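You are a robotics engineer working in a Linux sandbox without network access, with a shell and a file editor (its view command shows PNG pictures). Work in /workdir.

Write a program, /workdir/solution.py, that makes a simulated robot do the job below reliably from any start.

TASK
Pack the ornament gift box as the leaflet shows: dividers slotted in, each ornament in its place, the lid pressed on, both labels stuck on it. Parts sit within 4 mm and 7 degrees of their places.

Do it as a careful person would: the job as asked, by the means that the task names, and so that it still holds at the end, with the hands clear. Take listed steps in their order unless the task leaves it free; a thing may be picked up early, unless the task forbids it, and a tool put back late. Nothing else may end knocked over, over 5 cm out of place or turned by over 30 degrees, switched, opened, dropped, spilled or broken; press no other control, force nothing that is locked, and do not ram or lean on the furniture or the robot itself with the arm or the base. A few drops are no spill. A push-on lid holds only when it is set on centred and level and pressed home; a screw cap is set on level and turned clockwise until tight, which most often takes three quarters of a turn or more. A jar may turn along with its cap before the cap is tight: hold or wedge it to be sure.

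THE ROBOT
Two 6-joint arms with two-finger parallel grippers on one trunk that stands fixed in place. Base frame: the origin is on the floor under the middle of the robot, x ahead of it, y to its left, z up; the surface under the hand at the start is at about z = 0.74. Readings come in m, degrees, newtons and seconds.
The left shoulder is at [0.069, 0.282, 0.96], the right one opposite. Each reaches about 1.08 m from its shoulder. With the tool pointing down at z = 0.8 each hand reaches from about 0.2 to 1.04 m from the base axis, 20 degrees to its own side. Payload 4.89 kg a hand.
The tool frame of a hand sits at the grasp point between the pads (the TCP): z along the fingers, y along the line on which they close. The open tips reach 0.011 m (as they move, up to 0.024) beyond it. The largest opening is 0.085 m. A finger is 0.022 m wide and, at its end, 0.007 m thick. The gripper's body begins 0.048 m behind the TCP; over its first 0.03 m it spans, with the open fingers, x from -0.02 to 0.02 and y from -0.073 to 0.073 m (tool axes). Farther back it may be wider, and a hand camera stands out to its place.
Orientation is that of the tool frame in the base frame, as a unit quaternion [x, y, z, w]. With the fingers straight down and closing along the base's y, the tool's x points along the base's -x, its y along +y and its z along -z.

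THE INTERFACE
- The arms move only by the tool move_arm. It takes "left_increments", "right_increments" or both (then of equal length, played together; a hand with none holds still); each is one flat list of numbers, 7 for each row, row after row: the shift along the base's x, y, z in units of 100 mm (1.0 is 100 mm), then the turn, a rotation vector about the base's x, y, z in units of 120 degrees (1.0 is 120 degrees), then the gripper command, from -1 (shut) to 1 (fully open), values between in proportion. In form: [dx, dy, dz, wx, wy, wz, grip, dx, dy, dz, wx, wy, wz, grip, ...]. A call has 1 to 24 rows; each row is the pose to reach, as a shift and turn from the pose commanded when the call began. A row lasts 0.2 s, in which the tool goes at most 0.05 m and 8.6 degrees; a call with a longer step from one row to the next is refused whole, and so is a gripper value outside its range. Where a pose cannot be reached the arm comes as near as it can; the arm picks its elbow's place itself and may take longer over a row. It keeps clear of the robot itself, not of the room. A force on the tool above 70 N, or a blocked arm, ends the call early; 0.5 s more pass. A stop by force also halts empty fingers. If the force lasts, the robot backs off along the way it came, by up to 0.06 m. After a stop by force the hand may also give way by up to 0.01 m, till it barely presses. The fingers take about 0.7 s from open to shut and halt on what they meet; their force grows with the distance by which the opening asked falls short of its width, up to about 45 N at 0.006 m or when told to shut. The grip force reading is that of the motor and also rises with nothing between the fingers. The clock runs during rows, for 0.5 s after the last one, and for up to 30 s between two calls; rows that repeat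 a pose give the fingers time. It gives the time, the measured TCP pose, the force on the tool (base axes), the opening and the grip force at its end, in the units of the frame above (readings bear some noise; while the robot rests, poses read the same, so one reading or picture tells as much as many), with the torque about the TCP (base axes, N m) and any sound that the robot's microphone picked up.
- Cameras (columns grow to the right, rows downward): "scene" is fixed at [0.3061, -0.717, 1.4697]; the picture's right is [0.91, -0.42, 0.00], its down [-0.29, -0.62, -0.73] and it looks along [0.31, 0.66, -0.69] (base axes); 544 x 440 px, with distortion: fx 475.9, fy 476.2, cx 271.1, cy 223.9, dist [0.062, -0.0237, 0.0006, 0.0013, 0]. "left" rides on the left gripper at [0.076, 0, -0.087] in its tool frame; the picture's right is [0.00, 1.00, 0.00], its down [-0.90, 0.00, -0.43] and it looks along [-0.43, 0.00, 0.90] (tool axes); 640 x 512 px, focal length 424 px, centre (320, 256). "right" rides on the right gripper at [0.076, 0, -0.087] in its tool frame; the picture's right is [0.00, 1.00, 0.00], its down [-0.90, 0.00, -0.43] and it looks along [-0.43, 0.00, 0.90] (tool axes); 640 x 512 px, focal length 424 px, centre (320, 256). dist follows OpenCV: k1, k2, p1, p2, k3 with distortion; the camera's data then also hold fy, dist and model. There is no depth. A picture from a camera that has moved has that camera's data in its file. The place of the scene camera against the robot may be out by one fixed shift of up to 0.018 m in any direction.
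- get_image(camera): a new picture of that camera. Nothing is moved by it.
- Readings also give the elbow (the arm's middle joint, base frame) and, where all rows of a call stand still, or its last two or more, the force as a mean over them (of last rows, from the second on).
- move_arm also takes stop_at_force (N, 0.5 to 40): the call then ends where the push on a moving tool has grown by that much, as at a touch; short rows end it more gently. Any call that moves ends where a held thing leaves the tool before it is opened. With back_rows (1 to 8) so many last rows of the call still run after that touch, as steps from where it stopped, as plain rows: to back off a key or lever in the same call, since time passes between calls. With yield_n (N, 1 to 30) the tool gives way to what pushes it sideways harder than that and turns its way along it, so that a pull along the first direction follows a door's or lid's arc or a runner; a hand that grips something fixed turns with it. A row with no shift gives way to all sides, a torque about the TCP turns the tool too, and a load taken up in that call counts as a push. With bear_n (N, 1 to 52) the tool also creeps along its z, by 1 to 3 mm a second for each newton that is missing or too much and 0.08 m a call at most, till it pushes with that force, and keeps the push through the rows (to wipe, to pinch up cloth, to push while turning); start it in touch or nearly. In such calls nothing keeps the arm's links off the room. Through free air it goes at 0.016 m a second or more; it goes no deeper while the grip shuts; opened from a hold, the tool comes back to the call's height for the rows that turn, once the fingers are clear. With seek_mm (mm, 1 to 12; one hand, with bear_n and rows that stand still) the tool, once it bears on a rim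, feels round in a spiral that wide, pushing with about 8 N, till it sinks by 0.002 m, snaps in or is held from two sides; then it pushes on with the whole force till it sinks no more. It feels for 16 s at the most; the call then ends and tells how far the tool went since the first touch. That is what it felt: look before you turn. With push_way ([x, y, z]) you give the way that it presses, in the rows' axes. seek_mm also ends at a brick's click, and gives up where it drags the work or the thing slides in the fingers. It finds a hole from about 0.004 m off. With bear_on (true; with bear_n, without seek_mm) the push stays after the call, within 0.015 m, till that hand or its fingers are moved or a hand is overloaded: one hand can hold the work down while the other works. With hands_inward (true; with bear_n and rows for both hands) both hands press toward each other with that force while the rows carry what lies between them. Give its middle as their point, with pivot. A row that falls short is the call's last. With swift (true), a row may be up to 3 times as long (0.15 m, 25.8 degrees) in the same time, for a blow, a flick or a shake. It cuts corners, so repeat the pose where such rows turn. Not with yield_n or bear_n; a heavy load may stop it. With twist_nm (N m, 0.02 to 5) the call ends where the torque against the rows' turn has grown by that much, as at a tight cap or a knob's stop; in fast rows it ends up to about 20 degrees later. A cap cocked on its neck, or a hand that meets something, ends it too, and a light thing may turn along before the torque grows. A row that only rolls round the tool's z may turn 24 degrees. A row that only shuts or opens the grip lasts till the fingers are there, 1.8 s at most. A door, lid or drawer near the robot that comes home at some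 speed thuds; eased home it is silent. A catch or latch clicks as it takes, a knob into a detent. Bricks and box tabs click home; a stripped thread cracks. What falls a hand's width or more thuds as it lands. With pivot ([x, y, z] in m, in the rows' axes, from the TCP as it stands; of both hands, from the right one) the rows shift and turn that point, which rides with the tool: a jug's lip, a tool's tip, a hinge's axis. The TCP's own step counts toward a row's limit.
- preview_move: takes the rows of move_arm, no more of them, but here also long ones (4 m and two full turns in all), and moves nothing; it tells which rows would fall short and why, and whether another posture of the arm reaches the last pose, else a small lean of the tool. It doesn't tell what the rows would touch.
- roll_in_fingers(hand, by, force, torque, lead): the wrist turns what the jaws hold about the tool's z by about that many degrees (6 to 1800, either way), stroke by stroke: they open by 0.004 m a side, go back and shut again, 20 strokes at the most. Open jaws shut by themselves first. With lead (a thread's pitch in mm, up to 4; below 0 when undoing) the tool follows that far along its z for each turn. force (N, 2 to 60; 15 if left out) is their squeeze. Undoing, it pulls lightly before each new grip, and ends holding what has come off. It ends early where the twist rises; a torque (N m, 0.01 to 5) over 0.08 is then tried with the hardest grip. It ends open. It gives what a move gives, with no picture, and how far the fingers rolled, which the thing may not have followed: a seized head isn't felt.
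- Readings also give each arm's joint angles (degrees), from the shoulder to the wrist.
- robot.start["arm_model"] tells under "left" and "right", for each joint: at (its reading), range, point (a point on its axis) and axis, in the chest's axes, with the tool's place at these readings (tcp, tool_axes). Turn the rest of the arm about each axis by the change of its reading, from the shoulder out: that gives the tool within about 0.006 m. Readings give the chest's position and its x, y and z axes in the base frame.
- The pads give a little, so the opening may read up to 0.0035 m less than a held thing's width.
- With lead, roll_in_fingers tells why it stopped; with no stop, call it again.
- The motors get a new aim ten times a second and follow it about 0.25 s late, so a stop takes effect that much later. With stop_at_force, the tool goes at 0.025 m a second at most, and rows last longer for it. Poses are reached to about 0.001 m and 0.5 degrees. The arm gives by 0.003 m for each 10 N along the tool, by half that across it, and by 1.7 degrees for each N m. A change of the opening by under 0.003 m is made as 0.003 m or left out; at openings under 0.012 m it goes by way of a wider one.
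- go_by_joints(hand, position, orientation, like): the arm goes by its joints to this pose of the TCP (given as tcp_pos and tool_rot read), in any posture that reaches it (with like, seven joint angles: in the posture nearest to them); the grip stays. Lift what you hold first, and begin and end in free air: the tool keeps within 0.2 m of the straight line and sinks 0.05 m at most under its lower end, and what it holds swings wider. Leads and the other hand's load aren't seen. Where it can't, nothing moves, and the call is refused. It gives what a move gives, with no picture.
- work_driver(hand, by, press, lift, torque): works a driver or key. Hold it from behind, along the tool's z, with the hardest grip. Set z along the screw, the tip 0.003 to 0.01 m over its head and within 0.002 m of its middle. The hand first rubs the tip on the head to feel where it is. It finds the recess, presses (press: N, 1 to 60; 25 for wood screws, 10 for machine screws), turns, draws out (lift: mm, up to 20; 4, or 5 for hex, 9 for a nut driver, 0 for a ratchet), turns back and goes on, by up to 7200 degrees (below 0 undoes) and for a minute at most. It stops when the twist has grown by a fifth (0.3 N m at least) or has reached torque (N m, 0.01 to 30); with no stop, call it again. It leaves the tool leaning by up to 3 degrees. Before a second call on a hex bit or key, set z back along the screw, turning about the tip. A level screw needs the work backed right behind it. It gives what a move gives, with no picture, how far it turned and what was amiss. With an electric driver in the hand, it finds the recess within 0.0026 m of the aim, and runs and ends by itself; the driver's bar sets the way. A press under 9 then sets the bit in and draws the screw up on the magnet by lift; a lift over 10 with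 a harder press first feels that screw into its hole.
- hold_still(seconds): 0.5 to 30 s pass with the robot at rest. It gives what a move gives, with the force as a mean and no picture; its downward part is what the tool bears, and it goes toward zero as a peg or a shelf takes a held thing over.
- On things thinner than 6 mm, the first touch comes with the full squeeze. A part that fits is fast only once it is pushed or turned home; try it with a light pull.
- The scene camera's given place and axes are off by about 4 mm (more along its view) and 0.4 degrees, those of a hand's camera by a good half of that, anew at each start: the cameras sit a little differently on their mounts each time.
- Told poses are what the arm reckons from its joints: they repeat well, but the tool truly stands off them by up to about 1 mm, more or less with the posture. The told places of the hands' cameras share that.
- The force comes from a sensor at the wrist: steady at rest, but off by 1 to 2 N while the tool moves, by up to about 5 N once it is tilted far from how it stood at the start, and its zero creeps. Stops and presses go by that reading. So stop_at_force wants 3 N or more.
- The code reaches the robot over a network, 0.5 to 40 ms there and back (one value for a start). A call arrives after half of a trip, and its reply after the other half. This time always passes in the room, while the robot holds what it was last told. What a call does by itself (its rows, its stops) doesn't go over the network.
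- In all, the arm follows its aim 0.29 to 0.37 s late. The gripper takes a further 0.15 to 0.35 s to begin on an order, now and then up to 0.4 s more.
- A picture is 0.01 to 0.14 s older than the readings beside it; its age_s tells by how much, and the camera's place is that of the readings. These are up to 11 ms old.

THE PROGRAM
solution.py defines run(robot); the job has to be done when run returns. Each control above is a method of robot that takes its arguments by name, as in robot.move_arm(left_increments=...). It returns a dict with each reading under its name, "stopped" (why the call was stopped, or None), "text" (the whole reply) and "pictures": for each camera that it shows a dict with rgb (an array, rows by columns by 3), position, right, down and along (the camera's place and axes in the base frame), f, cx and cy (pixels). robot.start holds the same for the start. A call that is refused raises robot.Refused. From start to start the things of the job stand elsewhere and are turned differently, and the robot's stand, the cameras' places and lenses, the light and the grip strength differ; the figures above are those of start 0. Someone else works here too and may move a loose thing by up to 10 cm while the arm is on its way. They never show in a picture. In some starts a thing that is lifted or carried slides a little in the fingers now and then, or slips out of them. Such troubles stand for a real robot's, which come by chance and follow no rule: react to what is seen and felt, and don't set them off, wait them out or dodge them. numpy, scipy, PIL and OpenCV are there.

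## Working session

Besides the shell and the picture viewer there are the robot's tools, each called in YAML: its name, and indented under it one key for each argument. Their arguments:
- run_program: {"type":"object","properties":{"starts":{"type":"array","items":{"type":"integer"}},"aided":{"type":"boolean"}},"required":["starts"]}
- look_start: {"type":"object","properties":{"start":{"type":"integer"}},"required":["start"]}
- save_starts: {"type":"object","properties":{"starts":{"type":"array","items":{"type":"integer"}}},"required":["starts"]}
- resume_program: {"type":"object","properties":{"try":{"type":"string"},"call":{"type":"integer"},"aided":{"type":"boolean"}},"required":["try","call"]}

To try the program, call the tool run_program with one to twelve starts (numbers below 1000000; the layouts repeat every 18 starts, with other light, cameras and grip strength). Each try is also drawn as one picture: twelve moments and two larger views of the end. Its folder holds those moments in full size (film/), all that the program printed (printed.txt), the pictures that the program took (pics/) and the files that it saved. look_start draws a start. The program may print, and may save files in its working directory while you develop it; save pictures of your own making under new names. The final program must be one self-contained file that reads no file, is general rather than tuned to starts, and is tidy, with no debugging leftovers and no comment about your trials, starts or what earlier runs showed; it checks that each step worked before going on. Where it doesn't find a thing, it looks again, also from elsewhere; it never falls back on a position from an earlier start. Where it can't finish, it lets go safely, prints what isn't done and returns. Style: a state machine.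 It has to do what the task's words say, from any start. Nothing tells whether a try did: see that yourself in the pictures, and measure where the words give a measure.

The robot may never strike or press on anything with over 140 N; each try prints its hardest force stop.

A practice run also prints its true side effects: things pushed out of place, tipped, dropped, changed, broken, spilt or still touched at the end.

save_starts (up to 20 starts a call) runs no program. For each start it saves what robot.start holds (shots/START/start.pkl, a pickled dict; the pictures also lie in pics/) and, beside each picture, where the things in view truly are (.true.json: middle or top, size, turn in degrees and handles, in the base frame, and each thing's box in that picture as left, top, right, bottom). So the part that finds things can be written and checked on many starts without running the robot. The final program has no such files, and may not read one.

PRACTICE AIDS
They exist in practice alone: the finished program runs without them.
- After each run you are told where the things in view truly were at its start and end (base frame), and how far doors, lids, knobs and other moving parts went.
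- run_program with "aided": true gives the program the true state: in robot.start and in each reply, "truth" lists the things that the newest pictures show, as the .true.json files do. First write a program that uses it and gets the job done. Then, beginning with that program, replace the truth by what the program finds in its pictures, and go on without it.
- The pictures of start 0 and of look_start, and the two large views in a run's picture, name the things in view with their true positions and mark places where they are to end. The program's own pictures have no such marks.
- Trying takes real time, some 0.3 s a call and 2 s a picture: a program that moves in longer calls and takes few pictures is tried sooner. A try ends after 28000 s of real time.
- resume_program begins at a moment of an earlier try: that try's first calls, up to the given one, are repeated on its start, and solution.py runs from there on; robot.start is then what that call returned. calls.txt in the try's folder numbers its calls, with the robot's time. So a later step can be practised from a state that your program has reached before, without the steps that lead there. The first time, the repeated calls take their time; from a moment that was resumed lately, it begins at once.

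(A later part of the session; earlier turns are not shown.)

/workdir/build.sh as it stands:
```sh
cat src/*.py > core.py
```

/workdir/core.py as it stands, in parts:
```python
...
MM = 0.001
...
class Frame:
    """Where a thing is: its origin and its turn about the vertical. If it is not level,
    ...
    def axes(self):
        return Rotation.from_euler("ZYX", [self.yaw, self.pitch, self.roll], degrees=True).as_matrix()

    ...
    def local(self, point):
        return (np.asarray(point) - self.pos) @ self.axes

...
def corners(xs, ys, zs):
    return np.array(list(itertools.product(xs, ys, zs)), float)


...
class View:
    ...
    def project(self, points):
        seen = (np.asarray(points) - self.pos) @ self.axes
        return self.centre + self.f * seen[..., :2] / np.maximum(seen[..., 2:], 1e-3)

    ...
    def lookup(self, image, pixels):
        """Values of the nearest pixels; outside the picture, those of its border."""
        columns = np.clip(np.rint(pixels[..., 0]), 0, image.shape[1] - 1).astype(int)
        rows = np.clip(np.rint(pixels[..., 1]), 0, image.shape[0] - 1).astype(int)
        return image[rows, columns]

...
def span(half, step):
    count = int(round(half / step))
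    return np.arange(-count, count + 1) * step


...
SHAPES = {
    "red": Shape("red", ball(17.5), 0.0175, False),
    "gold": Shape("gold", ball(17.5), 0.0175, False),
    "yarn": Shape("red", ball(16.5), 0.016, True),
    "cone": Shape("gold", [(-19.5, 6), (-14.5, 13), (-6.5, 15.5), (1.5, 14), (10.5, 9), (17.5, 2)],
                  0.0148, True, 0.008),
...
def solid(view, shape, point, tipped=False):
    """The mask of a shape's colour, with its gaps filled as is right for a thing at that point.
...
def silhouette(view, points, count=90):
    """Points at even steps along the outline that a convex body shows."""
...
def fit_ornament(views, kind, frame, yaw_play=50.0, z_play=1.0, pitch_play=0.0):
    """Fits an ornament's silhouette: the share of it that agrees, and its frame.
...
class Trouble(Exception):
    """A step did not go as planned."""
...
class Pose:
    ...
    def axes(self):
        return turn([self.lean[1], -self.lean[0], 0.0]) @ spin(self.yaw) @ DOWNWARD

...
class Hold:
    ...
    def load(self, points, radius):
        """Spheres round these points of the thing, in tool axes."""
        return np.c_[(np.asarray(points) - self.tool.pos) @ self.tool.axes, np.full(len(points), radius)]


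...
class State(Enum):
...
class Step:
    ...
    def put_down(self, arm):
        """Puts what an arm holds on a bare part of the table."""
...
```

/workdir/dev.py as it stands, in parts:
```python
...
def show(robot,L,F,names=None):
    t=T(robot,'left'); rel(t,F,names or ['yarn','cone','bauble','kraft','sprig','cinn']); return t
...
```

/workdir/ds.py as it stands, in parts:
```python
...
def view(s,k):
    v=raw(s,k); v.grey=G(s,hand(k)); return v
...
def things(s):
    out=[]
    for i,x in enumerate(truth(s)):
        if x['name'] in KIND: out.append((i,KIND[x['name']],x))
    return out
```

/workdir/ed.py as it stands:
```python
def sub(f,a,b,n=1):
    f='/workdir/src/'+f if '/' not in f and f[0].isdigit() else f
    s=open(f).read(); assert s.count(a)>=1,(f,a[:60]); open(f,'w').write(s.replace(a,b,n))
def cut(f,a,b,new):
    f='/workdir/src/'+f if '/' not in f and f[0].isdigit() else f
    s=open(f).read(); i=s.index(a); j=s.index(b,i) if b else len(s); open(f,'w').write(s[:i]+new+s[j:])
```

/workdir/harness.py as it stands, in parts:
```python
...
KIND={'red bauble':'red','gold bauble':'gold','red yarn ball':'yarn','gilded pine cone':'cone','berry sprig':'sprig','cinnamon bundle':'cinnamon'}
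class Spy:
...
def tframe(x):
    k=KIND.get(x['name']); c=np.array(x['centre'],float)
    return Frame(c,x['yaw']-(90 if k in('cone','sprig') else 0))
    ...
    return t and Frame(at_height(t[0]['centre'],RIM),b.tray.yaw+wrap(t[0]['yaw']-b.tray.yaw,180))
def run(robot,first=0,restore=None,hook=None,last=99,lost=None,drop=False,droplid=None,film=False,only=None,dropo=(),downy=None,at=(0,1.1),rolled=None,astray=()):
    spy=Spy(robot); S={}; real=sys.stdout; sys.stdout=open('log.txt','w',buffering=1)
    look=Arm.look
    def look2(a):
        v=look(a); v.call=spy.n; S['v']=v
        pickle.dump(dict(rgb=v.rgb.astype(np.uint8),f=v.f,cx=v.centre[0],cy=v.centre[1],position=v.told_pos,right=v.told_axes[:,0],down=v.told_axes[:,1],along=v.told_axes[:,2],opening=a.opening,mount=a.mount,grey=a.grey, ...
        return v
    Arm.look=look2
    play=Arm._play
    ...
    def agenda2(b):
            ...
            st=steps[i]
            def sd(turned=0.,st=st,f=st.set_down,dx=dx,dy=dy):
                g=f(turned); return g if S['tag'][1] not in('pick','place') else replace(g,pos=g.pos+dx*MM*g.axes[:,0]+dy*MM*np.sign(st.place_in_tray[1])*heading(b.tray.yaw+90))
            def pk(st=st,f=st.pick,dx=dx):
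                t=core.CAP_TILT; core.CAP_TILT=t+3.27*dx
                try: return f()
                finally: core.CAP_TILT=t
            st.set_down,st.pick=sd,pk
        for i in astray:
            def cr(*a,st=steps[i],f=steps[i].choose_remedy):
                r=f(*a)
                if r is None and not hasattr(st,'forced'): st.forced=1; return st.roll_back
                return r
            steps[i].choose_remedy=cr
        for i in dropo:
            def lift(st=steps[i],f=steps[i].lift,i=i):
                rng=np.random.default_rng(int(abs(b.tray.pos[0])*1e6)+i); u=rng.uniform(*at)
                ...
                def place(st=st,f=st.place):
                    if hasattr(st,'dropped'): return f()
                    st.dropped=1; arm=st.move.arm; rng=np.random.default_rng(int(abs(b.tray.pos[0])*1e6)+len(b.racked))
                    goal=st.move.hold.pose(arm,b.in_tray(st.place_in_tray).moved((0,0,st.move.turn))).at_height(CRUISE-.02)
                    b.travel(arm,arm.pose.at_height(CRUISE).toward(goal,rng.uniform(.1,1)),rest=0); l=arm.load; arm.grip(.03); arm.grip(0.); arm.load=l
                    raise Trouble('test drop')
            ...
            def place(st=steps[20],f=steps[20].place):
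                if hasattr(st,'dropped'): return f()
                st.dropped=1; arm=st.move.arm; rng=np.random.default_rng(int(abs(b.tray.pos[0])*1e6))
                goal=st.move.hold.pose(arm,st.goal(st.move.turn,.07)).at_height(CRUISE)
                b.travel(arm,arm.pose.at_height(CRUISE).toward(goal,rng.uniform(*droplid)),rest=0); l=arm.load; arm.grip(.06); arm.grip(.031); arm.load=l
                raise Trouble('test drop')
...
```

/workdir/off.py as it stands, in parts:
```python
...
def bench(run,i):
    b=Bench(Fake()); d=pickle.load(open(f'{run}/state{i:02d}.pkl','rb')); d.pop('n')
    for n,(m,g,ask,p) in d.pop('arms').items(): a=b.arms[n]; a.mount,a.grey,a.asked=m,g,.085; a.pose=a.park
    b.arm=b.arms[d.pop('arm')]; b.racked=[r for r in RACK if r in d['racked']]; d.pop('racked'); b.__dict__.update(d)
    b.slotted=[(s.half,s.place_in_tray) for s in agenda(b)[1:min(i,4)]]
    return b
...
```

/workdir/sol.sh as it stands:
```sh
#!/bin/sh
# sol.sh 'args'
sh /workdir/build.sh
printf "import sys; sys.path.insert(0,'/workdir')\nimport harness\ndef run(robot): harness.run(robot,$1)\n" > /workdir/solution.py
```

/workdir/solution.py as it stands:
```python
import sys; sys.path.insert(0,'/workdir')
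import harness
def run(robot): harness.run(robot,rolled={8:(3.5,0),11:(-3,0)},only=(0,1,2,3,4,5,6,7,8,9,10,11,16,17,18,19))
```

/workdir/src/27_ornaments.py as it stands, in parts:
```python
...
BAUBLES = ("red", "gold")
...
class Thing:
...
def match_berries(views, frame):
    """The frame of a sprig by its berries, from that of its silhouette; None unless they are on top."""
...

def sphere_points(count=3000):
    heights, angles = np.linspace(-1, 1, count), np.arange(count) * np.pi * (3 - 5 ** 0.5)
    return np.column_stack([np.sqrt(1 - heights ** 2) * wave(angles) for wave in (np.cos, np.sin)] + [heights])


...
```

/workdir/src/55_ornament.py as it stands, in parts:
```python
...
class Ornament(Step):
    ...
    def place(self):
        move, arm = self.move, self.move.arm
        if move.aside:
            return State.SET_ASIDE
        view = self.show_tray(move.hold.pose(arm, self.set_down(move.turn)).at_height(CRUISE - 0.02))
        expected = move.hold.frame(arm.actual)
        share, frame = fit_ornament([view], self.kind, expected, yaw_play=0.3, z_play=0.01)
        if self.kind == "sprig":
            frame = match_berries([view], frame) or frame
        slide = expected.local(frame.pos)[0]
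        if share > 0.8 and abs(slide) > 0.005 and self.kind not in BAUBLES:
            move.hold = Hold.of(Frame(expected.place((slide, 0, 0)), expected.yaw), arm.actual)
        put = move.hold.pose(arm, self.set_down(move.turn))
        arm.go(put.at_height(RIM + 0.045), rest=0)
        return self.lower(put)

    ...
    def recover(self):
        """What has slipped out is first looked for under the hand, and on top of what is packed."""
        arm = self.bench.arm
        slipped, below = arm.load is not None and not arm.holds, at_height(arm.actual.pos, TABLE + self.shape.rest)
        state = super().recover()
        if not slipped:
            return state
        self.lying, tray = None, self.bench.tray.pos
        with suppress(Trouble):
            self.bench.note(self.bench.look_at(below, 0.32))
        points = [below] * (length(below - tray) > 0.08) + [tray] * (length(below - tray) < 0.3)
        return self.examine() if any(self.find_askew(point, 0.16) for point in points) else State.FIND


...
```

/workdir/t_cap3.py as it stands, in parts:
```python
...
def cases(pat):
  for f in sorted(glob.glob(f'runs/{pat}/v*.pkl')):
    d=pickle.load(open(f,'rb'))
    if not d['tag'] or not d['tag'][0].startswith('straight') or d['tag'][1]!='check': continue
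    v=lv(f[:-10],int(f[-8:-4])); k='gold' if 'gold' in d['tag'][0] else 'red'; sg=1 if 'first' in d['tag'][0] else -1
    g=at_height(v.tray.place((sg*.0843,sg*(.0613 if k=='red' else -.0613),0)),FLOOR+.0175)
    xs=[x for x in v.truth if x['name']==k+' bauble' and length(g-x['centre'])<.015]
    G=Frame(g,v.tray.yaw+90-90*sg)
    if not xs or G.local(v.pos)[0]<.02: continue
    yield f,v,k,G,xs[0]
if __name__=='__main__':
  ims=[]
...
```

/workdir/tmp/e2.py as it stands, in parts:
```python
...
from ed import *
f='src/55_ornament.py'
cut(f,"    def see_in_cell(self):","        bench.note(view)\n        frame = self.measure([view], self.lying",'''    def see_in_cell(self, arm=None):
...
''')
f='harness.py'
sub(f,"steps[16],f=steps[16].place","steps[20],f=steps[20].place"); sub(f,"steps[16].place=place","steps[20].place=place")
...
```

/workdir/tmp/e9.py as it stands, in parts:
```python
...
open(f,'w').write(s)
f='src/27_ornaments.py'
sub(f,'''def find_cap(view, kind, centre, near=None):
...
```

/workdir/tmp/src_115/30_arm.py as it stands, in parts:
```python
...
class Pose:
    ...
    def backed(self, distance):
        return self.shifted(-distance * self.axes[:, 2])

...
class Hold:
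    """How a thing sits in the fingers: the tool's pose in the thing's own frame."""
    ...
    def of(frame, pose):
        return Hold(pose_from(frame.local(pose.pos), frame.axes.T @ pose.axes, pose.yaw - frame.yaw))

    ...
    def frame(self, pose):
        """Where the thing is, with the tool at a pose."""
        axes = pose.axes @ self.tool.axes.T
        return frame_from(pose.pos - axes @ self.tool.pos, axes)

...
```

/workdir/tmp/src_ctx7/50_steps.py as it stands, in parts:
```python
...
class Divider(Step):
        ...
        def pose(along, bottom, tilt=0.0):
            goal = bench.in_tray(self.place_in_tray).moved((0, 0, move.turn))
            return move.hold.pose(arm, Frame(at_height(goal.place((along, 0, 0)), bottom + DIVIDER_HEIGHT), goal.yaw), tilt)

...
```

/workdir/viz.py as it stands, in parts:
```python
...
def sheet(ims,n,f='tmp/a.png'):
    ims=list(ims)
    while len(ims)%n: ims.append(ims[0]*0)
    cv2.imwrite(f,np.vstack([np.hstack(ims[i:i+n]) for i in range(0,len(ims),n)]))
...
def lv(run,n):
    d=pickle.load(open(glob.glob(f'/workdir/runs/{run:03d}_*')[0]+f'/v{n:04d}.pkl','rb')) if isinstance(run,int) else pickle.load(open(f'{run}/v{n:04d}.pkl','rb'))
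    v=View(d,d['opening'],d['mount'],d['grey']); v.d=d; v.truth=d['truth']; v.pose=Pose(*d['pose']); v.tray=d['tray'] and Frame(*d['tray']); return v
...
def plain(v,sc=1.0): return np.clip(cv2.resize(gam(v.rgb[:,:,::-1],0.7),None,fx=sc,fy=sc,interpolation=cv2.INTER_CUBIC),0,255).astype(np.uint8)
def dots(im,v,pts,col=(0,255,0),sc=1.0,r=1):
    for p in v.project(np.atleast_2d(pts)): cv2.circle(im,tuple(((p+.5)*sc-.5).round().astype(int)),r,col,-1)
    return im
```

```bash
cd /workdir && cat > t_ih.py <<'EOF'
from viz import *
import harness,sys
def cases(pat,kind='cone'):
  for f in sorted(glob.glob(f'runs/{pat}/v*.pkl')):
    d=pickle.load(open(f,'rb'))
    if not d['tag'] or kind not in d['tag'][0] or d['tag'][1]!='place' or not d['truth']: continue
    v=lv(f[:-10],int(f[-8:-4]))
    xs=[x for x in v.truth if harness.KIND.get(x['name'])==kind and x['centre'][2]>.81]
    if xs: yield f,v,harness.tframe(xs[0])
if __name__=='__main__':
  ims=[]
  for f,v,T in cases(sys.argv[1],sys.argv[2]):
    k=sys.argv[2]
    s,fr=fit_ornament([v],k,T,yaw_play=.3,z_play=.01)
    s2,fr2=fit_ornament([v],k,replace(T,pitch=.001),yaw_play=.3,z_play=.01)
    print(f[5:17],'%.2f'%s,(T.local(fr.pos)*1000).round(1),' | %.2f'%s2,(T.local(fr2.pos)*1000).round(1))
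    if abs(T.local(fr.pos)[0])>.003:
        im=plain(v); im[solid(v,SHAPES[k],T.pos)>0,0]=160; dots(im,v,silhouette(v,fr.place(SHAPES[k].points),40)); dots(im,v,silhouette(v,T.place(SHAPES[k].points),40),(0,0,255)); ims.append(im[190:450,190:450])
  if ims: sheet(ims[:15],5)
EOF
python3 t_ih.py '11[5-8]_*' cone
```

```text
115_start150 0.84 [ 3.1 -0.3 -0. ]  | 0.76 [ 3.3  1.5 -0. ]
115_start150 0.74 [ 5.7 -0.1 -0. ]  | 0.80 [-1. -0. -0.]
115_start151 1.00 [2.3 0.5 0. ]  | 0.81 [ 6.7  3.8 -0. ]
115_start151 0.76 [ 6.   0.8 -0. ]  | 0.85 [-3.6  0.4  0. ]
115_start152 0.74 [ 5.4 -1.1 -0. ]  | 0.89 [-1.2 -1.   0. ]
115_start152 0.78 [ 3.5 -0.1 -0. ]  | 0.78 [ 3.2 -0.2  0. ]
115_start153 0.74 [ 4.8  0.9 -0. ]  | 0.88 [-3.   1.6  0. ]
115_start153 0.83 [ 3.7 -0.9 -0. ]  | 0.87 [ 3.  -4.2  0. ]
115_start154 0.95 [ 3.6 -1.1 -0. ]  | 0.76 [ 3.3 -0.3 -0. ]
115_start154 0.70 [ 5.6  0.3 -0. ]  | 0.89 [-2.6  0.6  0. ]
115_start155 0.79 [ 3.  -0.8 -0. ]  | 0.93 [ 5.1 -6.6  0. ]
115_start155 0.74 [ 5.8  0.1 -0. ]  | 0.95 [-1.5  0.6  0. ]
115_start156 0.99 [ 1.6 -0.3 -0. ]  | 0.72 [ 4.6  4.4 -0. ]
115_start156 0.71 [ 5.2  0.1 -0. ]  | 0.78 [-2.4  0.9  0. ]
115_start157 1.00 [-0.4  0.8  0. ]  | 0.85 [ 3.8  3.  -0. ]
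115_start157 0.79 [ 7.  -0.3 -0. ]  | 0.84 [-1.9  0.9  0. ]
115_start158 0.95 [ 1.9 -1.  -0. ]  | 0.78 [ 1.7  0.1 -0. ]
115_start158 0.74 [ 6.5  0.6 -0. ]  | 0.89 [-1.6  0.4  0. ]
115_start159 0.87 [ 4.9  0.3 -0. ]  | 0.71 [3.1 0.6 0. ]
115_start159 0.69 [ 5.4 -1.5 -0. ]  | 0.91 [-2.1 -0.2  0. ]
115_start160 0.98 [ 3.7 -0.9 -0. ]  | 0.68 [ 2.1 -0.4  0. ]
115_start160 0.73 [ 6.7  0.6 -0. ]  | 0.89 [0.3 1.3 0. ]
115_start161 0.97 [ 4.6  0.6 -0. ]  | 0.73 [4.2 0.2 0. ]
115_start161 0.77 [ 4.6 -0.4 -0. ]  | 0.90 [-1.3  1.   0. ]
117_start165 1.00 [ 1.5 -1.  -0. ]  | 0.77 [ 4.1  1.3 -0. ]
117_start165 0.70 [ 5.9  0.1 -0. ]  | 0.81 [-2.2  0.6  0. ]
117_start166 0.76 [ 4.6  0.2 -0. ]  | 0.84 [-2.1  0.4  0. ]
117_start166 0.75 [ 5.   0.4 -0. ]  | 0.81 [-3.9  0.6  0. ]
117_start167 1.00 [ 0.6  1.1 -0. ]  | 0.93 [ 4.   3.3 -0. ]
117_start167 0.78 [ 6.6 -1.2 -0. ]  | 0.81 [-2.5 -1.3  0. ]
117_start168 0.97 [ 2.4 -0.2 -0. ]  | 0.78 [0.6 0.  0. ]
117_start168 0.74 [ 5.8  0.6 -0. ]  | 0.78 [-0.9 -0.1 -0. ]
118_start169 0.97 [ 2.2  0.2 -0. ]  | 0.82 [6.9 1.8 0. ]
118_start169 0.82 [ 5.5 -0.3 -0. ]  | 0.91 [-6.1 -0.9  0. ]
118_start169 0.73 [ 5.3 -1.1 -0. ]  | 0.75 [-5.2 -1.5  0. ]
118_start169 0.80 [ 5.3 -1.2 -0. ]  | 0.79 [-6.4 -0.9  0. ]
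118_start169 0.76 [ 4.  -1.8 -0. ]  | 0.74 [-6.1 -2.2  0. ]
118_start169 0.76 [ 4.5 -1.7 -0. ]  | 0.77 [-6.  -2.8  0. ]
118_start169 0.74 [ 2.3 -2.  -0. ]  | 0.72 [-5.5 -5.5  0. ]
118_start170 0.80 [ 5.6  0.6 -0. ]  | 0.93 [-1.7  0.7  0. ]
118_start170 1.00 [ 2.   0.4 -0. ]  | 0.75 [3.1 0.2 0. ]
118_start171 0.72 [ 4.5 -0.1 -0. ]  | 0.87 [-1.4  0.1  0. ]
118_start171 0.95 [ 4.5 -0.8 -0. ]  | 0.72 [3.7 0.3 0. ]
```

View /workdir/tmp/a.png

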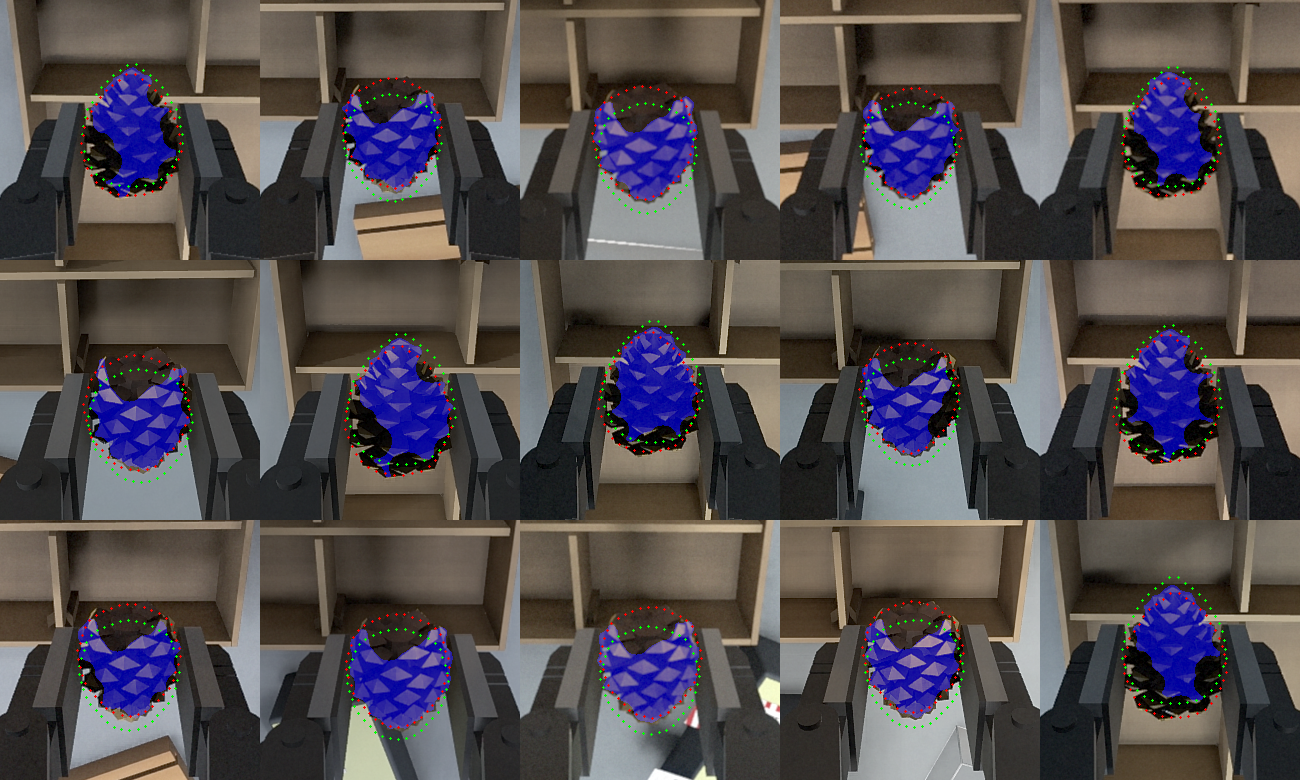

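```bash
cd /workdir && cat > t_ih2.py <<'EOF'
from t_ih import *
def tip(v,T):
    xs=np.arange(0,0.04,0.00025)
    line=corners(xs,span(0.004,MM),(0,))
    on=v.lookup(solid(v,SHAPES['cone'],T.pos),v.project(T.place(line))).reshape(len(xs),-1).any(1)
    return xs[np.cumsum(2*on-1).argmax()]
R=[]
for f,v,T in cases('1[01][0-9]_*'):
    R.append((T.local(v.pos)[0]>0,tip(v,T)*1000,v.pose.axes.T@(T.pos-v.pose.pos)*1000@[1,0,0]))
R=np.array(R)
for s in(0,1):
    r=R[R[:,0]==s]; print(s,len(r),r[:,1].mean(),r[:,1].std(),np.sort(r[:,1]).round(1), 'true in hand',r[:,2].mean(),r[:,2].std(), 'tip in hand',(r[:,2]+(2*s-1)*r[:,1]).std())
EOF
python3 t_ih2.py; for k in yarn cinnamon; do python3 t_ih.py '11[5-8]_*' $k | cut -d'|' -f1 | cut -c10- | tr '\n' ' '; echo; done; cat src/50_steps.py
```

```text
0 69 20.69927536231884 1.8903740285070187 [18.  18.  18.2 18.5 19.  19.2 19.2 19.2 19.2 19.2 19.2 19.5 19.5 19.5 19.5 19.5 19.8 19.8 19.8 19.8 19.8 19.8 19.8 20.  20.  20.  20.2 20.2 20.2 20.2 20.2 20.5 20.5 20.5 20.5 20.5 20.5 20.5 20.5
 20.8 20.8 20.8 21.  21.  21.  21.  21.  21.2 21.2 21.2 21.2 21.2 21.2 21.2 21.5 21.5 21.5 21.8 21.8 21.8 21.8 21.8 22.  22.  22.2 22.2 22.8 28.5 31. ] true in hand -3.996579404834025 1.573728587926972 tip in hand 1.738548389865076
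1 63 19.686507936507937 1.6523001367791825 [10.8 15.2 15.8 17.  17.2 18.2 18.5 19.  19.  19.  19.  19.  19.2 19.2 19.5 19.5 19.5 19.5 19.5 19.5 19.5 19.5 19.8 19.8 19.8 19.8 19.8 20.  20.  20.  20.  20.  20.  20.  20.  20.  20.  20.  20.
 20.2 20.2 20.2 20.2 20.2 20.2 20.5 20.5 20.5 20.5 20.8 20.8 20.8 20.8 20.8 20.8 21.  21.  21.  21.2 21.5 21.8 21.8 22. ] true in hand 4.049453354784759 1.940508491146983 tip in hand 3.322741984286671
150 0.88 [ 0.1 -0.1 -0. ]   150 0.94 [ 0.1 -0.1 -0. ]   151 0.94 [-0.5  1.  -0. ]   151 0.87 [-1.8  0.5 -0. ]   152 0.97 [ 0.6  1.3 -0. ]   152 0.94 [ 0.7  0.1 -0. ]   153 0.91 [-2.6  0.5  0. ]   153 0.94 [-2.9  0.3  0. ]   154 0.90 [ 1.2  1.  -0. ]   154 0.94 [-0.8 -1.3 -0. ]   155 0.94 [-0.1 -0.3 -0. ]   155 0.97 [-0.2 -0.6 -0. ]   156 0.94 [ 0.2 -2.4  0. ]   156 0.94 [-0.8  2.2  0. ]   157 0.97 [-0.6  0.3 -0. ]   157 0.94 [ 0.1 -2.  -0. ]   158 0.86 [-0.9  1.1 -0. ]   158 0.91 [-0.5  0.8  0. ]   159 0.95 [ 0.2 -0.6 -0. ]   159 0.95 [ 0.2 -0.2 -0. ]   160 0.89 [ 0.   0.4 -0. ]   160 0.86 [-0.2 -0.3 -0. ]   161 0.92 [-1.3  0.  -0. ]   161 0.91 [ 0.5 -0.6 -0. ]   165 0.97 [-0.9 -0.3 -0. ]   165 0.91 [-0.9  1.1 -0. ]   166 0.92 [-1. -0. -0.]   166 0.94 [ 0.  -0.3  0. ]   167 0.93 [ 0.5 -1.2 -0. ]   167 0.99 [ 0.8  0.4 -0. ]   168 0.80 [ 0.9 -0.3 -0. ]   168 0.89 [ 0.7 -1.  -0. ]   169 0.94 [-0.6  1.7  0. ]   169 0.91 [-2.7 -0.9  0. ]   170 1.00 [ 0.7  0.1 -0. ]   170 0.94 [ 0.6 -0.7 -0. ]   171 0.89 [ 0.6  0.1 -0. ]   171 0.86 [ 0.5  0.1 -0. ]   
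150 0.99 [ 0.7 -0.5 -0. ]   150 0.99 [ 1.3 -0.2 -0. ]   150 0.99 [-0.6  0.3 -0. ]   150 0.99 [-0.5  0.3 -0. ]   151 0.99 [-0.1 -0.3 -0. ]   151 0.99 [-0.2 -1.  -0. ]   151 0.99 [ 0.7 -0.1 -0. ]   151 0.95 [ 0.9  0.3 -0. ]   152 0.92 [-1.6  0.2 -0. ]   152 0.99 [-1.3  0.9 -0. ]   152 0.99 [-1.2  0.6 -0. ]   152 0.99 [-1.4  1.1 -0. ]   153 0.99 [-0.2  0.4  0. ]   153 0.99 [-0.5  0.2  0. ]   153 0.97 [-0.9  0.4 -0. ]   153 0.95 [-0.3 -0.3  0. ]   154 0.99 [ 0.4  0.8 -0. ]   154 0.99 [ 0.1  0.8 -0. ]   154 0.99 [-0.3 -0.9 -0. ]   154 0.99 [-1.3 -0.5 -0. ]   155 0.99 [-0.7 -0.2 -0. ]   155 0.99 [-0.6 -0.3 -0. ]   155 0.99 [-0.9  0.2 -0. ]   155 0.99 [-1.2 -0.4 -0. ]   156 0.98 [1.  0.2 0. ]   156 0.99 [ 0.3  0.4 -0. ]   156 0.99 [ 0.9 -0.   0. ]   157 0.96 [-2.3  0.7  0. ]   157 0.99 [ 1.7 -0.5 -0. ]   157 0.99 [ 1.9 -0.6 -0. ]   158 0.99 [ 0.8 -0.2 -0. ]   158 0.99 [ 1.5 -0.2 -0. ]   158 0.97 [ 1.4 -0.5 -0. ]   158 0.99 [ 0.9  0.9 -0. ]   159 0.99 [ 1.  -1.3 -0. ]   159 0.99 [ 0.3 -1.2 -0. ]   159 0.99 [-2.   1.1 -0. ]   159 0.91 [-1.9  0.7 -0. ]   160 0.97 [-0.7  0.1 -0. ]   160 0.99 [-1.3 -0.4 -0. ]   160 0.99 [ 1.9  0.2 -0. ]   160 0.99 [1.6 0.4 0. ]   161 0.90 [-0.7  0.2 -0. ]   161 0.95 [ 0.5 -0.2 -0. ]   161 0.97 [-0.3 -0.5 -0. ]   161 0.83 [0.5 0.1 0. ]   162 0.99 [ 0.9 -0.7 -0. ]   162 0.99 [ 1.4 -0.  -0. ]   162 0.99 [ 1.9 -0.8 -0. ]   162 0.99 [ 1.6 -0.6 -0. ]   163 0.91 [ 1.2 -0.  -0. ]   163 0.95 [ 0.3  0.  -0. ]   163 0.99 [-0.   0.2 -0. ]   163 0.99 [ 0.   0.6 -0. ]   164 0.99 [ 0.9 -0.3 -0. ]   164 0.99 [ 0.5 -0.6 -0. ]   164 0.99 [ 0.1  0.2 -0. ]   164 0.99 [ 1.1 -0.1 -0. ]   


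# ------------------------------------------------------------------ the steps of the job

class State(Enum):
    FIND = "find"           # measure the part from close by
    SEARCH = "search"       # look over the whole table again
    PICK = "pick"
    MAKE_ROOM = "make_room"  # drag it to where the fingers can get round it
    SET_ASIDE = "set_aside"  # put it down where it can be taken in a better way
    HAND_OVER = "hand_over"
    PLACE = "place"
    PRESS_ON = "press_on"
    CHECK = "check"
    CORRECT = "correct"
    RECOVER = "recover"
    WAIT = "wait"           # for an earlier step, which has to be done again
    DONE = "done"


@dataclass
class Move:
    """How a part is to be taken and held; with `aside`, it goes there instead of to its place."""
    arm: Arm
    pick: Pose
    opening: float
    hold: Hold
    aside: Frame = None
    turn: float = 0.0       # of a part that fits both ways round


class Step:
    """One step of the leaflet. Each state is a method that returns the next state."""
    vital = True            # the later steps make no sense without it

    def __init__(self, bench, name):
        self.bench, self.name = bench, name
        self.move = None
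        self.over = False
        self.flaw = None    # what is amiss with it although it is over
        self.visits = Counter()

    def search(self):
        self.bench.survey()
        for view in self.bench.views:
            self.bench.note(view)
        return State.FIND

    def recover(self):
        arm = self.bench.arm
        if arm.pose.pos[2] < CRUISE - 0.03:
            arm.retreat(arm.pose.backed(0.05))
        if arm.load is not None and arm.holds:
            return State.PLACE
        arm.load = None
        return State.CHECK

    def judge(self, distance, angle):
        """Notes it if the part is too far from its place, in millimetres or degrees."""
        if distance > 4 or abs(angle) > 7:
            self.flaw = f"it seems to be {distance:.0f} mm and {abs(angle):.0f} degrees off its place"

    def let_go(self):
        for arm in self.bench.arms.values():
            if arm.load is not None and arm.holds:
                self.put_down(arm)

    def put_down(self, arm):
        """Puts what an arm holds on a bare part of the table."""
        bench = self.bench
        hold = Hold.of(Frame(arm.pose.pos, 0.0), arm.pose)
        blocks = np.vstack([bench.room(arm), bench.clutter()[1:]])
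        for spot, yaw in itertools.product(bench.free_spots(), sorted(span(180, 30), key=abs)):
            low = hold.pose(arm, Frame(spot + 0.026 * UP, yaw))
            if bench.is_free(arm, [low], arm.opening + 0.01, blocks) and self.can_go(arm, low.at_height(CRUISE)):
                bench.travel(arm, low.at_height(CRUISE))
                arm.touch(low, 4)
                arm.grip(arm.opening + 0.01)
                arm.go(arm.pose.backed(0.05), step=0.012)
                return
        raise Trouble("there is no room to put it down")

    def grasp_gap(self, arm, pick, opening, width, blocks):
        """How freely a hand can come down to a pick and close there."""
        return min(clearance(blocks, arm.spheres(pose, fingers)) for pose, fingers in (
            (pick, opening), (pick, width), (pick.backed(0.02), opening), (pick.backed(0.05), OPEN)))

    def can_go(self, arm, *goals):
        """Whether an arm can go to these poses one after the other."""
        path = [arm.pose]
        for goal in goals:
            way = self.bench.route(arm, goal, self.bench.room(arm), path[-1])
            if way is None or arm.has_missed(goal):
                return False
            path += way
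        return True

    def hover(self):
        """Takes the open hand to just over the pick, and a picture from there."""
        self.bench.travel(self.move.arm, self.move.pick.backed(0.05), opening=OPEN, rest=2)
        return self.move.arm.look()

    def come_down(self):
        """Goes on from `hover` to the pick."""
        arm, pick = self.move.arm, self.move.pick
        arm.grip(self.move.opening)
        arm.go(pick.backed(0.035), rest=0)
        if arm.touch(pick, 6) and length(arm.pose.pos - pick.pos) > 0.0045:
            raise Trouble("the fingers met something on the way down")

    def take(self, squeeze, widths, points, radius):
        """Grips the part, which has spheres of that radius round its points."""
        arm = self.move.arm
        arm.squeeze(squeeze, self.move.pick)
        if not arm.holds and squeeze - 0.003 > widths[0]:
            arm.squeeze(squeeze - 0.0032, self.move.pick)
        if not (arm.holds and widths[0] < arm.opening < widths[1]):
            found = arm.opening
            arm.grip(self.move.opening)
            raise Trouble(f"the fingers closed to {found / MM:.1f} mm")
        arm.load = self.move.hold.load(points, radius)

    def lift(self):
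        arm, pick = self.move.arm, self.move.pick
        arm.go(pick.backed(0.06 if arm.joints(pick.backed(0.06)) else 0.05), step=0.012, rest=0)

    def show_tray(self, pose, **options):
        """Carries the part to a pose over the tray and measures the tray from there."""
        arm = self.move.arm
        self.bench.travel(arm, pose, rest=2, **options)
        if not arm.holds:
            raise Trouble("it has slipped out of the fingers")
        view = arm.look()
        if not self.bench.track_tray(view):
            arm.go(pose.shifted(-0.05 * heading(pose.yaw)), rest=2)
            behind = arm.look()
            arm.go(pose)
            if not self.bench.track_tray(view, behind):
                self.bench.refind_tray(arm)
                raise Trouble("the tray was not where it had been")
        return view

    def roomy_shifts(self, body, spine, blocks, reach):
        """Level shifts of a body of points that leave more room round some point of its spine; the best first."""
        blocks = blocks[blocks[:, 2] + blocks[:, 14] + blocks[:, 15] > body[:, 2].min() + 0.003]
        body = np.c_[body, np.zeros(len(body))]

        def room(shift):
            return min(0.055, max(clearance(blocks, np.r_[point + shift, 0.0][None]) for point in spine))

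        least, shifts = min(clearance(blocks, body), 0.0) - 0.0015, []
        for way in bearing(spine[-1] - spine[0]) + np.arange(0, 360, 15):
            for distance in np.arange(0.004, reach, 0.004):
                shift = distance * heading(way)
                if clearance(blocks, body + np.r_[shift, 0.0]) < least:
                    break
                shifts.append((room(shift) - 0.1 * distance, shift))
        return [shift for gain, shift in sorted(shifts, key=lambda s: -s[0]) if gain > room(0.0)]

    def drag(self, point, yaw, stroke, hold_tray, but=None):
        """Sets the shut finger tips down at a point, on a thing or behind it, and draws them sideways so that it
        slides or rolls along. False if the arms cannot do it."""
        bench = self.bench
        for lean, arm, twist in itertools.product((0, 20), bench.nearer_first(point), (0, 180)):
            blocks = np.vstack([bench.room(arm), bench.clutter(but)[1:]])
            start = arm.unwound(tips_at(point, yaw + twist, lean * heading(arm.outward(point))))
            path = [start.raised(0.003).shifted(share * stroke) for share in np.linspace(0, 1, 8)]
            if not (bench.is_free(arm, path + [path[0].raised(0.02)], 0.0, blocks)
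                    and self.can_go(arm, start.raised(0.025))):
                continue
            holding = hold_tray and self.holding_tray(arm, [path[0], path[-1], path[-1].raised(0.05)])
            if holding is None:
                continue
            bench.travel(arm, start.raised(0.025), opening=0.0, rest=3)
            arm.touch(start.raised(-0.006), 3, step=0.002)
            if holding:
                bench.travel(arm.partner, holding.raised(0.01), arm.pose, opening=0.0, rest=3)
                self.press(arm.partner)
            arm.wipe(stroke, 4)
            if holding:
                arm.partner.follow(holding.raised(0.05), step=0.01)
            bench.arm = arm
            return True
        return False

    def draw_tray_from(self, point):
        """Slides the tray a little away from a point beside it. False if there is no room for that."""
        bench, tray = self.bench, self.bench.tray
        inward = np.clip(tray.local(point), (-0.11, -0.08, 0), (0.11, 0.08, 0)) - flat(tray.local(point))
        body = tray.place(corners(span(0.112, 0.014), span(0.082, 0.0137), (-0.035,)))
        blocks = np.vstack([bench.clutter(but=tray)[1:], bench.leaflet_block()])
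        for distance, way in itertools.product((0.035, 0.018), (0, 30, -30, 55, -55)):
            stroke = distance * heading(tray.yaw + bearing(inward) + way)
            if clearance(blocks, np.c_[body + stroke, np.zeros(len(body))]) > 0.006:
                for cell in tray.place(corners((0.0,), (-0.04, 0.04), (FLOOR - RIM,))):
                    if self.drag(cell - stroke / 2, tray.yaw + 90, stroke, False):
                        bench.tray = replace(tray, pos=tray.pos + stroke)
                        return True
        return False

    def holding_tray(self, arm, poses):
        """A pose in which the other hand has its finger tips on the tray's rim, clear of an arm at these poses."""
        bench, other = self.bench, arm.partner
        blocks = np.vstack([bench.room(other, pose) for pose in poses] + [bench.clutter()])
        rim = np.vstack([corners((-0.1105, 0.1105), (-0.04, 0.04), (0.0,)),
                         corners((-0.085, 0.0, 0.085), (-0.0805, 0.0805), (0.0,))])
        points = sorted(bench.tray.place(rim), key=lambda point: length(point - other.park.pos))
        for lean, point, yaw in itertools.product((0, 20), points, span(135, 45)):
            inward = heading(bearing(poses[0].pos - point))
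            pose = other.unwound(tips_at(point, other.outward(point) + yaw, lean * inward))
            if (bench.is_free(other, [pose.raised(0.01), pose.raised(0.05)], 0.0, blocks)
                    and bench.route(other, pose.raised(0.01), blocks, other.park)):
                return pose
        return None

    def press(self, arm):
        """Leans the finger tips on what is under them, with some 15 N."""
        if not arm.touch(arm.pose.raised(-0.02), 8, step=0.002):
            raise Trouble("the fingers met nothing to press on")
        arm.follow(arm.pose.raised(-0.0065), step=0.0015, rest=4)

    def feel_top(self, arm, point, yaw, force):
        """Presses on a point with shut fingers: how much higher than expected it was found."""
        pose = arm.unwound(tips_at(point, yaw))
        self.bench.travel(arm, pose.raised(0.025), opening=0.0, rest=3)
        met = arm.touch(pose.raised(-0.009), force)
        height = arm.actual.pos[2] - pose.pos[2] if met else -np.inf
        arm.go(pose.raised(0.025), rest=0)
        return height


class Survey(Step):
    """Finds what stands on the table, and each hand camera's error on its mount."""

    def __init__(self, bench):
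        super().__init__(bench, "looking over the table")

    def find(self):
        bench = self.bench
        earlier = bench.views if self.visits[State.FIND] % 2 == 0 else []
        bench.survey()
        views = earlier + bench.views
        tray_score, tray = find_tray(views)
        leaflet_score, leaflet = find_leaflet(views)
        dispenser_score, dispenser = find_dispenser(views)
        rack_score, rack = find_rack(views, RACK, tray) if tray else (0.0, None)
        if tray_score < 0.19 or min(leaflet_score, dispenser_score, rack_score) < 0.11:
            return State.FIND
        bench.tray, bench.leaflet, bench.dispenser, bench.rack = tray, leaflet, dispenser, rack
        bench.left_wall = find_left_wall(views)
        for view in bench.views:
            bench.note(view)
        return State.CHECK

    def check(self):
        bench = self.bench
        for arm in bench.arms.values():
            views = []
            for side, height in ((-80, 0.19), (-80, 0.06), (80, 0.06), (80, 0.19)):
                yaw = arm.outward(bench.tray.pos) + side
                bench.travel(arm, Pose(bench.tray.pos + height * UP - 0.03 * heading(yaw), yaw), opening=OPEN, rest=2)
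                views.append(arm.look())
            shares, frames = zip(*(fit_at_any_depth(view, TRAY_FINE, bench.tray) for view in views))
            mount, frame, error = calibrate(views, TRAY_FINE, frames)
            if min(shares) < max(0.4, 0.6 - 0.05 * self.visits[State.CHECK]) or error > 0.5 or length(mount[:3]) > 15:
                bench.refind_tray(arm)
                return State.CHECK
            arm.mount, bench.tray = mount, frame
        Lid(bench).measure()
        return State.DONE

    def recover(self):
        return State.FIND
```

```bash
cd /workdir && cat src/70_run.py; sed -n '/def recover/,$p' src/52_divider.py; grep -n "def grip" -A22 src/30_arm.py
```

```text
# ------------------------------------------------------------------ the state machine

# How often one step may come to a state before it is given up; 10 for the other states.
PATIENCE = {State.FIND: 14, State.SEARCH: 3, State.PICK: 14, State.MAKE_ROOM: 6, State.SET_ASIDE: 7, State.RECOVER: 5}


def agenda(bench):
    """The steps in the leaflet's order."""
    ornaments = [("pine cone", "cone", 83.7, 24.8, 0), ("yarn ball", "yarn", 84, -24.8, 0),
                 ("gold bauble", "gold", 84.3, -61.3, 0), ("red bauble", "red", 84.3, 61.3, 0),
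                 ("cinnamon bundle", "cinnamon", 0, 60.4, 0), ("berry sprig", "sprig", 0, 21.7, 0)]
    long = Divider(bench, "the long divider", RACK[0], 0.0)
    second = Divider(bench, "the second short divider", RACK[2], -0.0573, long)
    packing = [Ornament(bench, f"the {which} {name}", kind, sign * x, sign * y, yaw + 90 - 90 * sign)
               for name, kind, x, y, yaw in ornaments for which, sign in (("first", 1), ("second", -1))]
    return [Survey(bench),
            long,
            Divider(bench, "the first short divider", RACK[1], 0.0573, long, second),
            second,
            *packing,
            *(Straighten(bench, step) for step in packing if step.kind in BAUBLES),
            Lid(bench),
            Label(bench, "the price label", 0),
            Label(bench, "the caution label", 1)]


def carry_out(step):
    """Runs a step from state to state, until it is done, has to wait or is given up. False if it is given up."""
    state, reason = State.FIND, "it was not found"
    while state not in (State.DONE, State.WAIT):
        step.visits[state] += 1
        if step.visits[state] > PATIENCE.get(state, 10):
            step.over, step.flaw = True, reason
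            return False
        try:
            state = getattr(step, state.value)()
        except (Trouble, ValueError) as trouble:        # the latter from a fit to a picture that shows too little
            reason, state = str(trouble), State.RECOVER
            print(f"{step.name}: {reason}")
    step.over = state is State.DONE
    return True


def run(robot):
    bench = Bench(robot)
    steps = agenda(bench)
    while step := next((step for step in steps if not step.over), None):
        if not carry_out(step):
            with suppress(Trouble):
                step.let_go()
            if step.vital:
                break
    for arm in (bench.arm, bench.arm.partner):
        with suppress(Trouble):
            if arm.pose.pos[2] < arm.park.pos[2] - 0.05:
                bench.travel(arm, arm.park, arm.partner.pose)
    undone = [f"{step.name} ({step.flaw or 'not begun'})" for step in steps if step.flaw or not step.over]
    print("Not done: " + "; ".join(undone) if undone else "The box is packed.")
    def recover(self):
        arm = self.move.arm if self.move and self.move.arm.load is not None else self.bench.arm
        if arm.load is not None:
            self.frame = self.move.hold.frame(arm.actual)
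            self.left_at = self.frame.pos
        carried = arm.load is not None and arm.holds
        if arm.pose.pos[2] < CRUISE - 0.03:
            arm.retreat(arm.pose.raised(0.05) if carried else arm.pose.backed(0.05))
        self.bench.arm = arm
        if not carried:
            arm.load = None
            return State.FIND
        if self.may_have_turned:
            return State.SET_ASIDE
        return State.HAND_OVER if self.next_move else State.PLACE
243:    def grip(self, opening):
244-        """Sets the fingers; opening them ends the carrying of a load."""
245-        if opening > self.asked:
246-            self.load = None
247-        self._play([self.pose] * 2, opening)
248-
249-    def squeeze(self, opening, pose):
250-        """Closes the fingers on something at a pose and waits until they have come to rest."""
251-        for _ in range(6):
252-            before = self.opening
253-            if not self._play(steps_between(self.pose, pose, 0.004, 5)[:20] + [pose], opening) \
254-                    and abs(self.opening - before) < 0.0004:
255-                return
256-
257-    def look(self):
258-        picture = self.robot.get_image(camera=self.name)["pictures"][self.name]
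259-        return View(picture, self.opening, self.mount, self.grey)
260-
261-
262-@dataclass
263-class Hold:
264-    """How a thing sits in the fingers: the tool's pose in the thing's own frame."""
265-    tool: Pose
```

```bash
cd /workdir && cat > e1.py <<'EOF'
from ed import *
sub('27_ornaments.py','def sphere_points(count=3000):','''def slide_in_hand(view, kind, frame):
    """How far an ornament has slid along its x from its frame between the pads; 0 if that does not show.
    A cone's dark base makes its silhouette seem nearer to its tip, so the tip has to bear the slide out."""
    share, seen = fit_ornament([view], kind, frame, yaw_play=0.3, z_play=0.01)
    if kind == "sprig":
        seen = match_berries([view], seen) or seen
    slide = frame.local(seen.pos)[0]
    if kind != "cone":
        return slide * (share > 0.8)
    places = span(0.02, 0.00025)
    line = frame.place(corners(0.0202 + places, span(0.004, MM), (0,)))
    gilded = view.lookup(solid(view, SHAPES[kind], frame.pos), view.project(line)).reshape(len(places), -1).any(1)
    return np.median([0.0, slide - 0.004, places[np.cumsum(2 * gilded - 1).argmax()]]) * (share > 0.6)


def sphere_points(count=3000):''')
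cut('55_ornament.py','        share, frame = fit_ornament([view], self.kind, expected','            move.hold = Hold.of(Frame(expected','''        slide = slide_in_hand(view, self.kind, expected)
        if abs(slide) > 0.0045 and self.kind not in BAUBLES:
''')
sub('55_ornament.py','''        """What has slipped out is first looked for under the hand, and on top of what is packed."""''','''        """What has slipped out is first looked for under the hand, and on top of what is packed.
        What will not go in is put down and taken anew."""''')
sub('55_ornament.py','''        state = super().recover()
        if not slipped:''','''        state = super().recover()
        if state is State.PLACE and self.visits[State.RECOVER] % 2 == 0:
            self.put_down(arm)
            self.bench.things.append(Thing(self.kind, self.move.hold.frame(arm.pose.backed(-0.05))))
            return State.FIND
        if not slipped:''')
EOF
python3 e1.py; sh build.sh; sed -n '/^class Hold/,/^class /p' src/30_arm.py; cat > t_ih3.py <<'EOF'
from t_ih import *
C=list(cases('11[5-8]_*'))
for d in (0,-6,6,-10,10):
    print(d,np.sort([slide_in_hand(v,'cone',Frame(T.place((-d*MM,0,0)),T.yaw))*1000 for f,v,T in C]).round().astype(int))
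EOF
python3 t_ih3.py
```

```text
class Hold:
    """How a thing sits in the fingers: the tool's pose in the thing's own frame."""
    tool: Pose

    @staticmethod
    def of(frame, pose):
        return Hold(pose_from(frame.local(pose.pos), frame.axes.T @ pose.axes, pose.yaw - frame.yaw))

    def pose(self, arm, frame):
        """The tool's pose with the thing at a frame."""
        return arm.unwound(pose_from(frame.place(self.tool.pos), frame.axes @ self.tool.axes, 0.0))

    def frame(self, pose):
        """Where the thing is, with the tool at a pose."""
        axes = pose.axes @ self.tool.axes.T
        return frame_from(pose.pos - axes @ self.tool.pos, axes)

    def load(self, points, radius):
        """Spheres round these points of the thing, in tool axes."""
        return np.c_[(np.asarray(points) - self.tool.pos) @ self.tool.axes, np.full(len(points), radius)]
0 [-2 -2 -1 -1  0  0  0  0  0  0  0  0  0  0  0  0  0  0  0  0  0  0  0  0  0  0  0  0  0  0  0  0  0  0  0  1  1  1  1  1  1  1  2]
-6 [-8 -8 -7 -7 -7 -6 -6 -6 -6 -6 -6 -6 -6 -6 -6 -5 -5 -5 -5 -5 -5 -5 -5 -5 -5 -5 -5 -5 -5 -5 -4 -4 -4 -4 -4 -4 -4 -4 -4 -4 -3 -3 -3]
6 [2 3 3 3 3 4 4 4 4 4 4 4 5 5 5 5 5 5 6 6 6 6 6 6 6 6 6 6 6 6 6 6 6 7 7 7 7 7 7 7 7 7 8]
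-10 [-12 -12 -11 -11 -10 -10 -10 -10 -10 -10 -10 -10 -10 -10 -10  -9  -9  -9  -9  -9  -9  -9  -9  -9  -9  -9  -9  -9  -9  -8  -8  -8  -8  -8  -8  -8  -8  -8  -8  -8  -7  -7  -7]
10 [ 6  7  7  7  7  8  8  8  8  8  8  9  9  9  9  9  9 10 10 10 10 10 10 10 10 10 10 10 10 10 10 10 10 10 10 11 11 11 11 11 11 11 12]
```

```bash
cd /workdir && cat > e1.py <<'EOF'
from ed import *
sub('harness.py','astray=()):','astray=(),balk=()):')
sub('harness.py','        for i in astray:','''        for i in balk:
            def lw(put,st=steps[i],f=steps[i].lower):
                st.nb=getattr(st,'nb',0)+1
                if st.nb<3: raise Trouble('test balk')
                return f(put)
            steps[i].lower=lw
        for i in astray:''')
EOF
python3 e1.py; sh sol.sh "balk=(5,7,9,12,15)"
```

```text
(no output)
```

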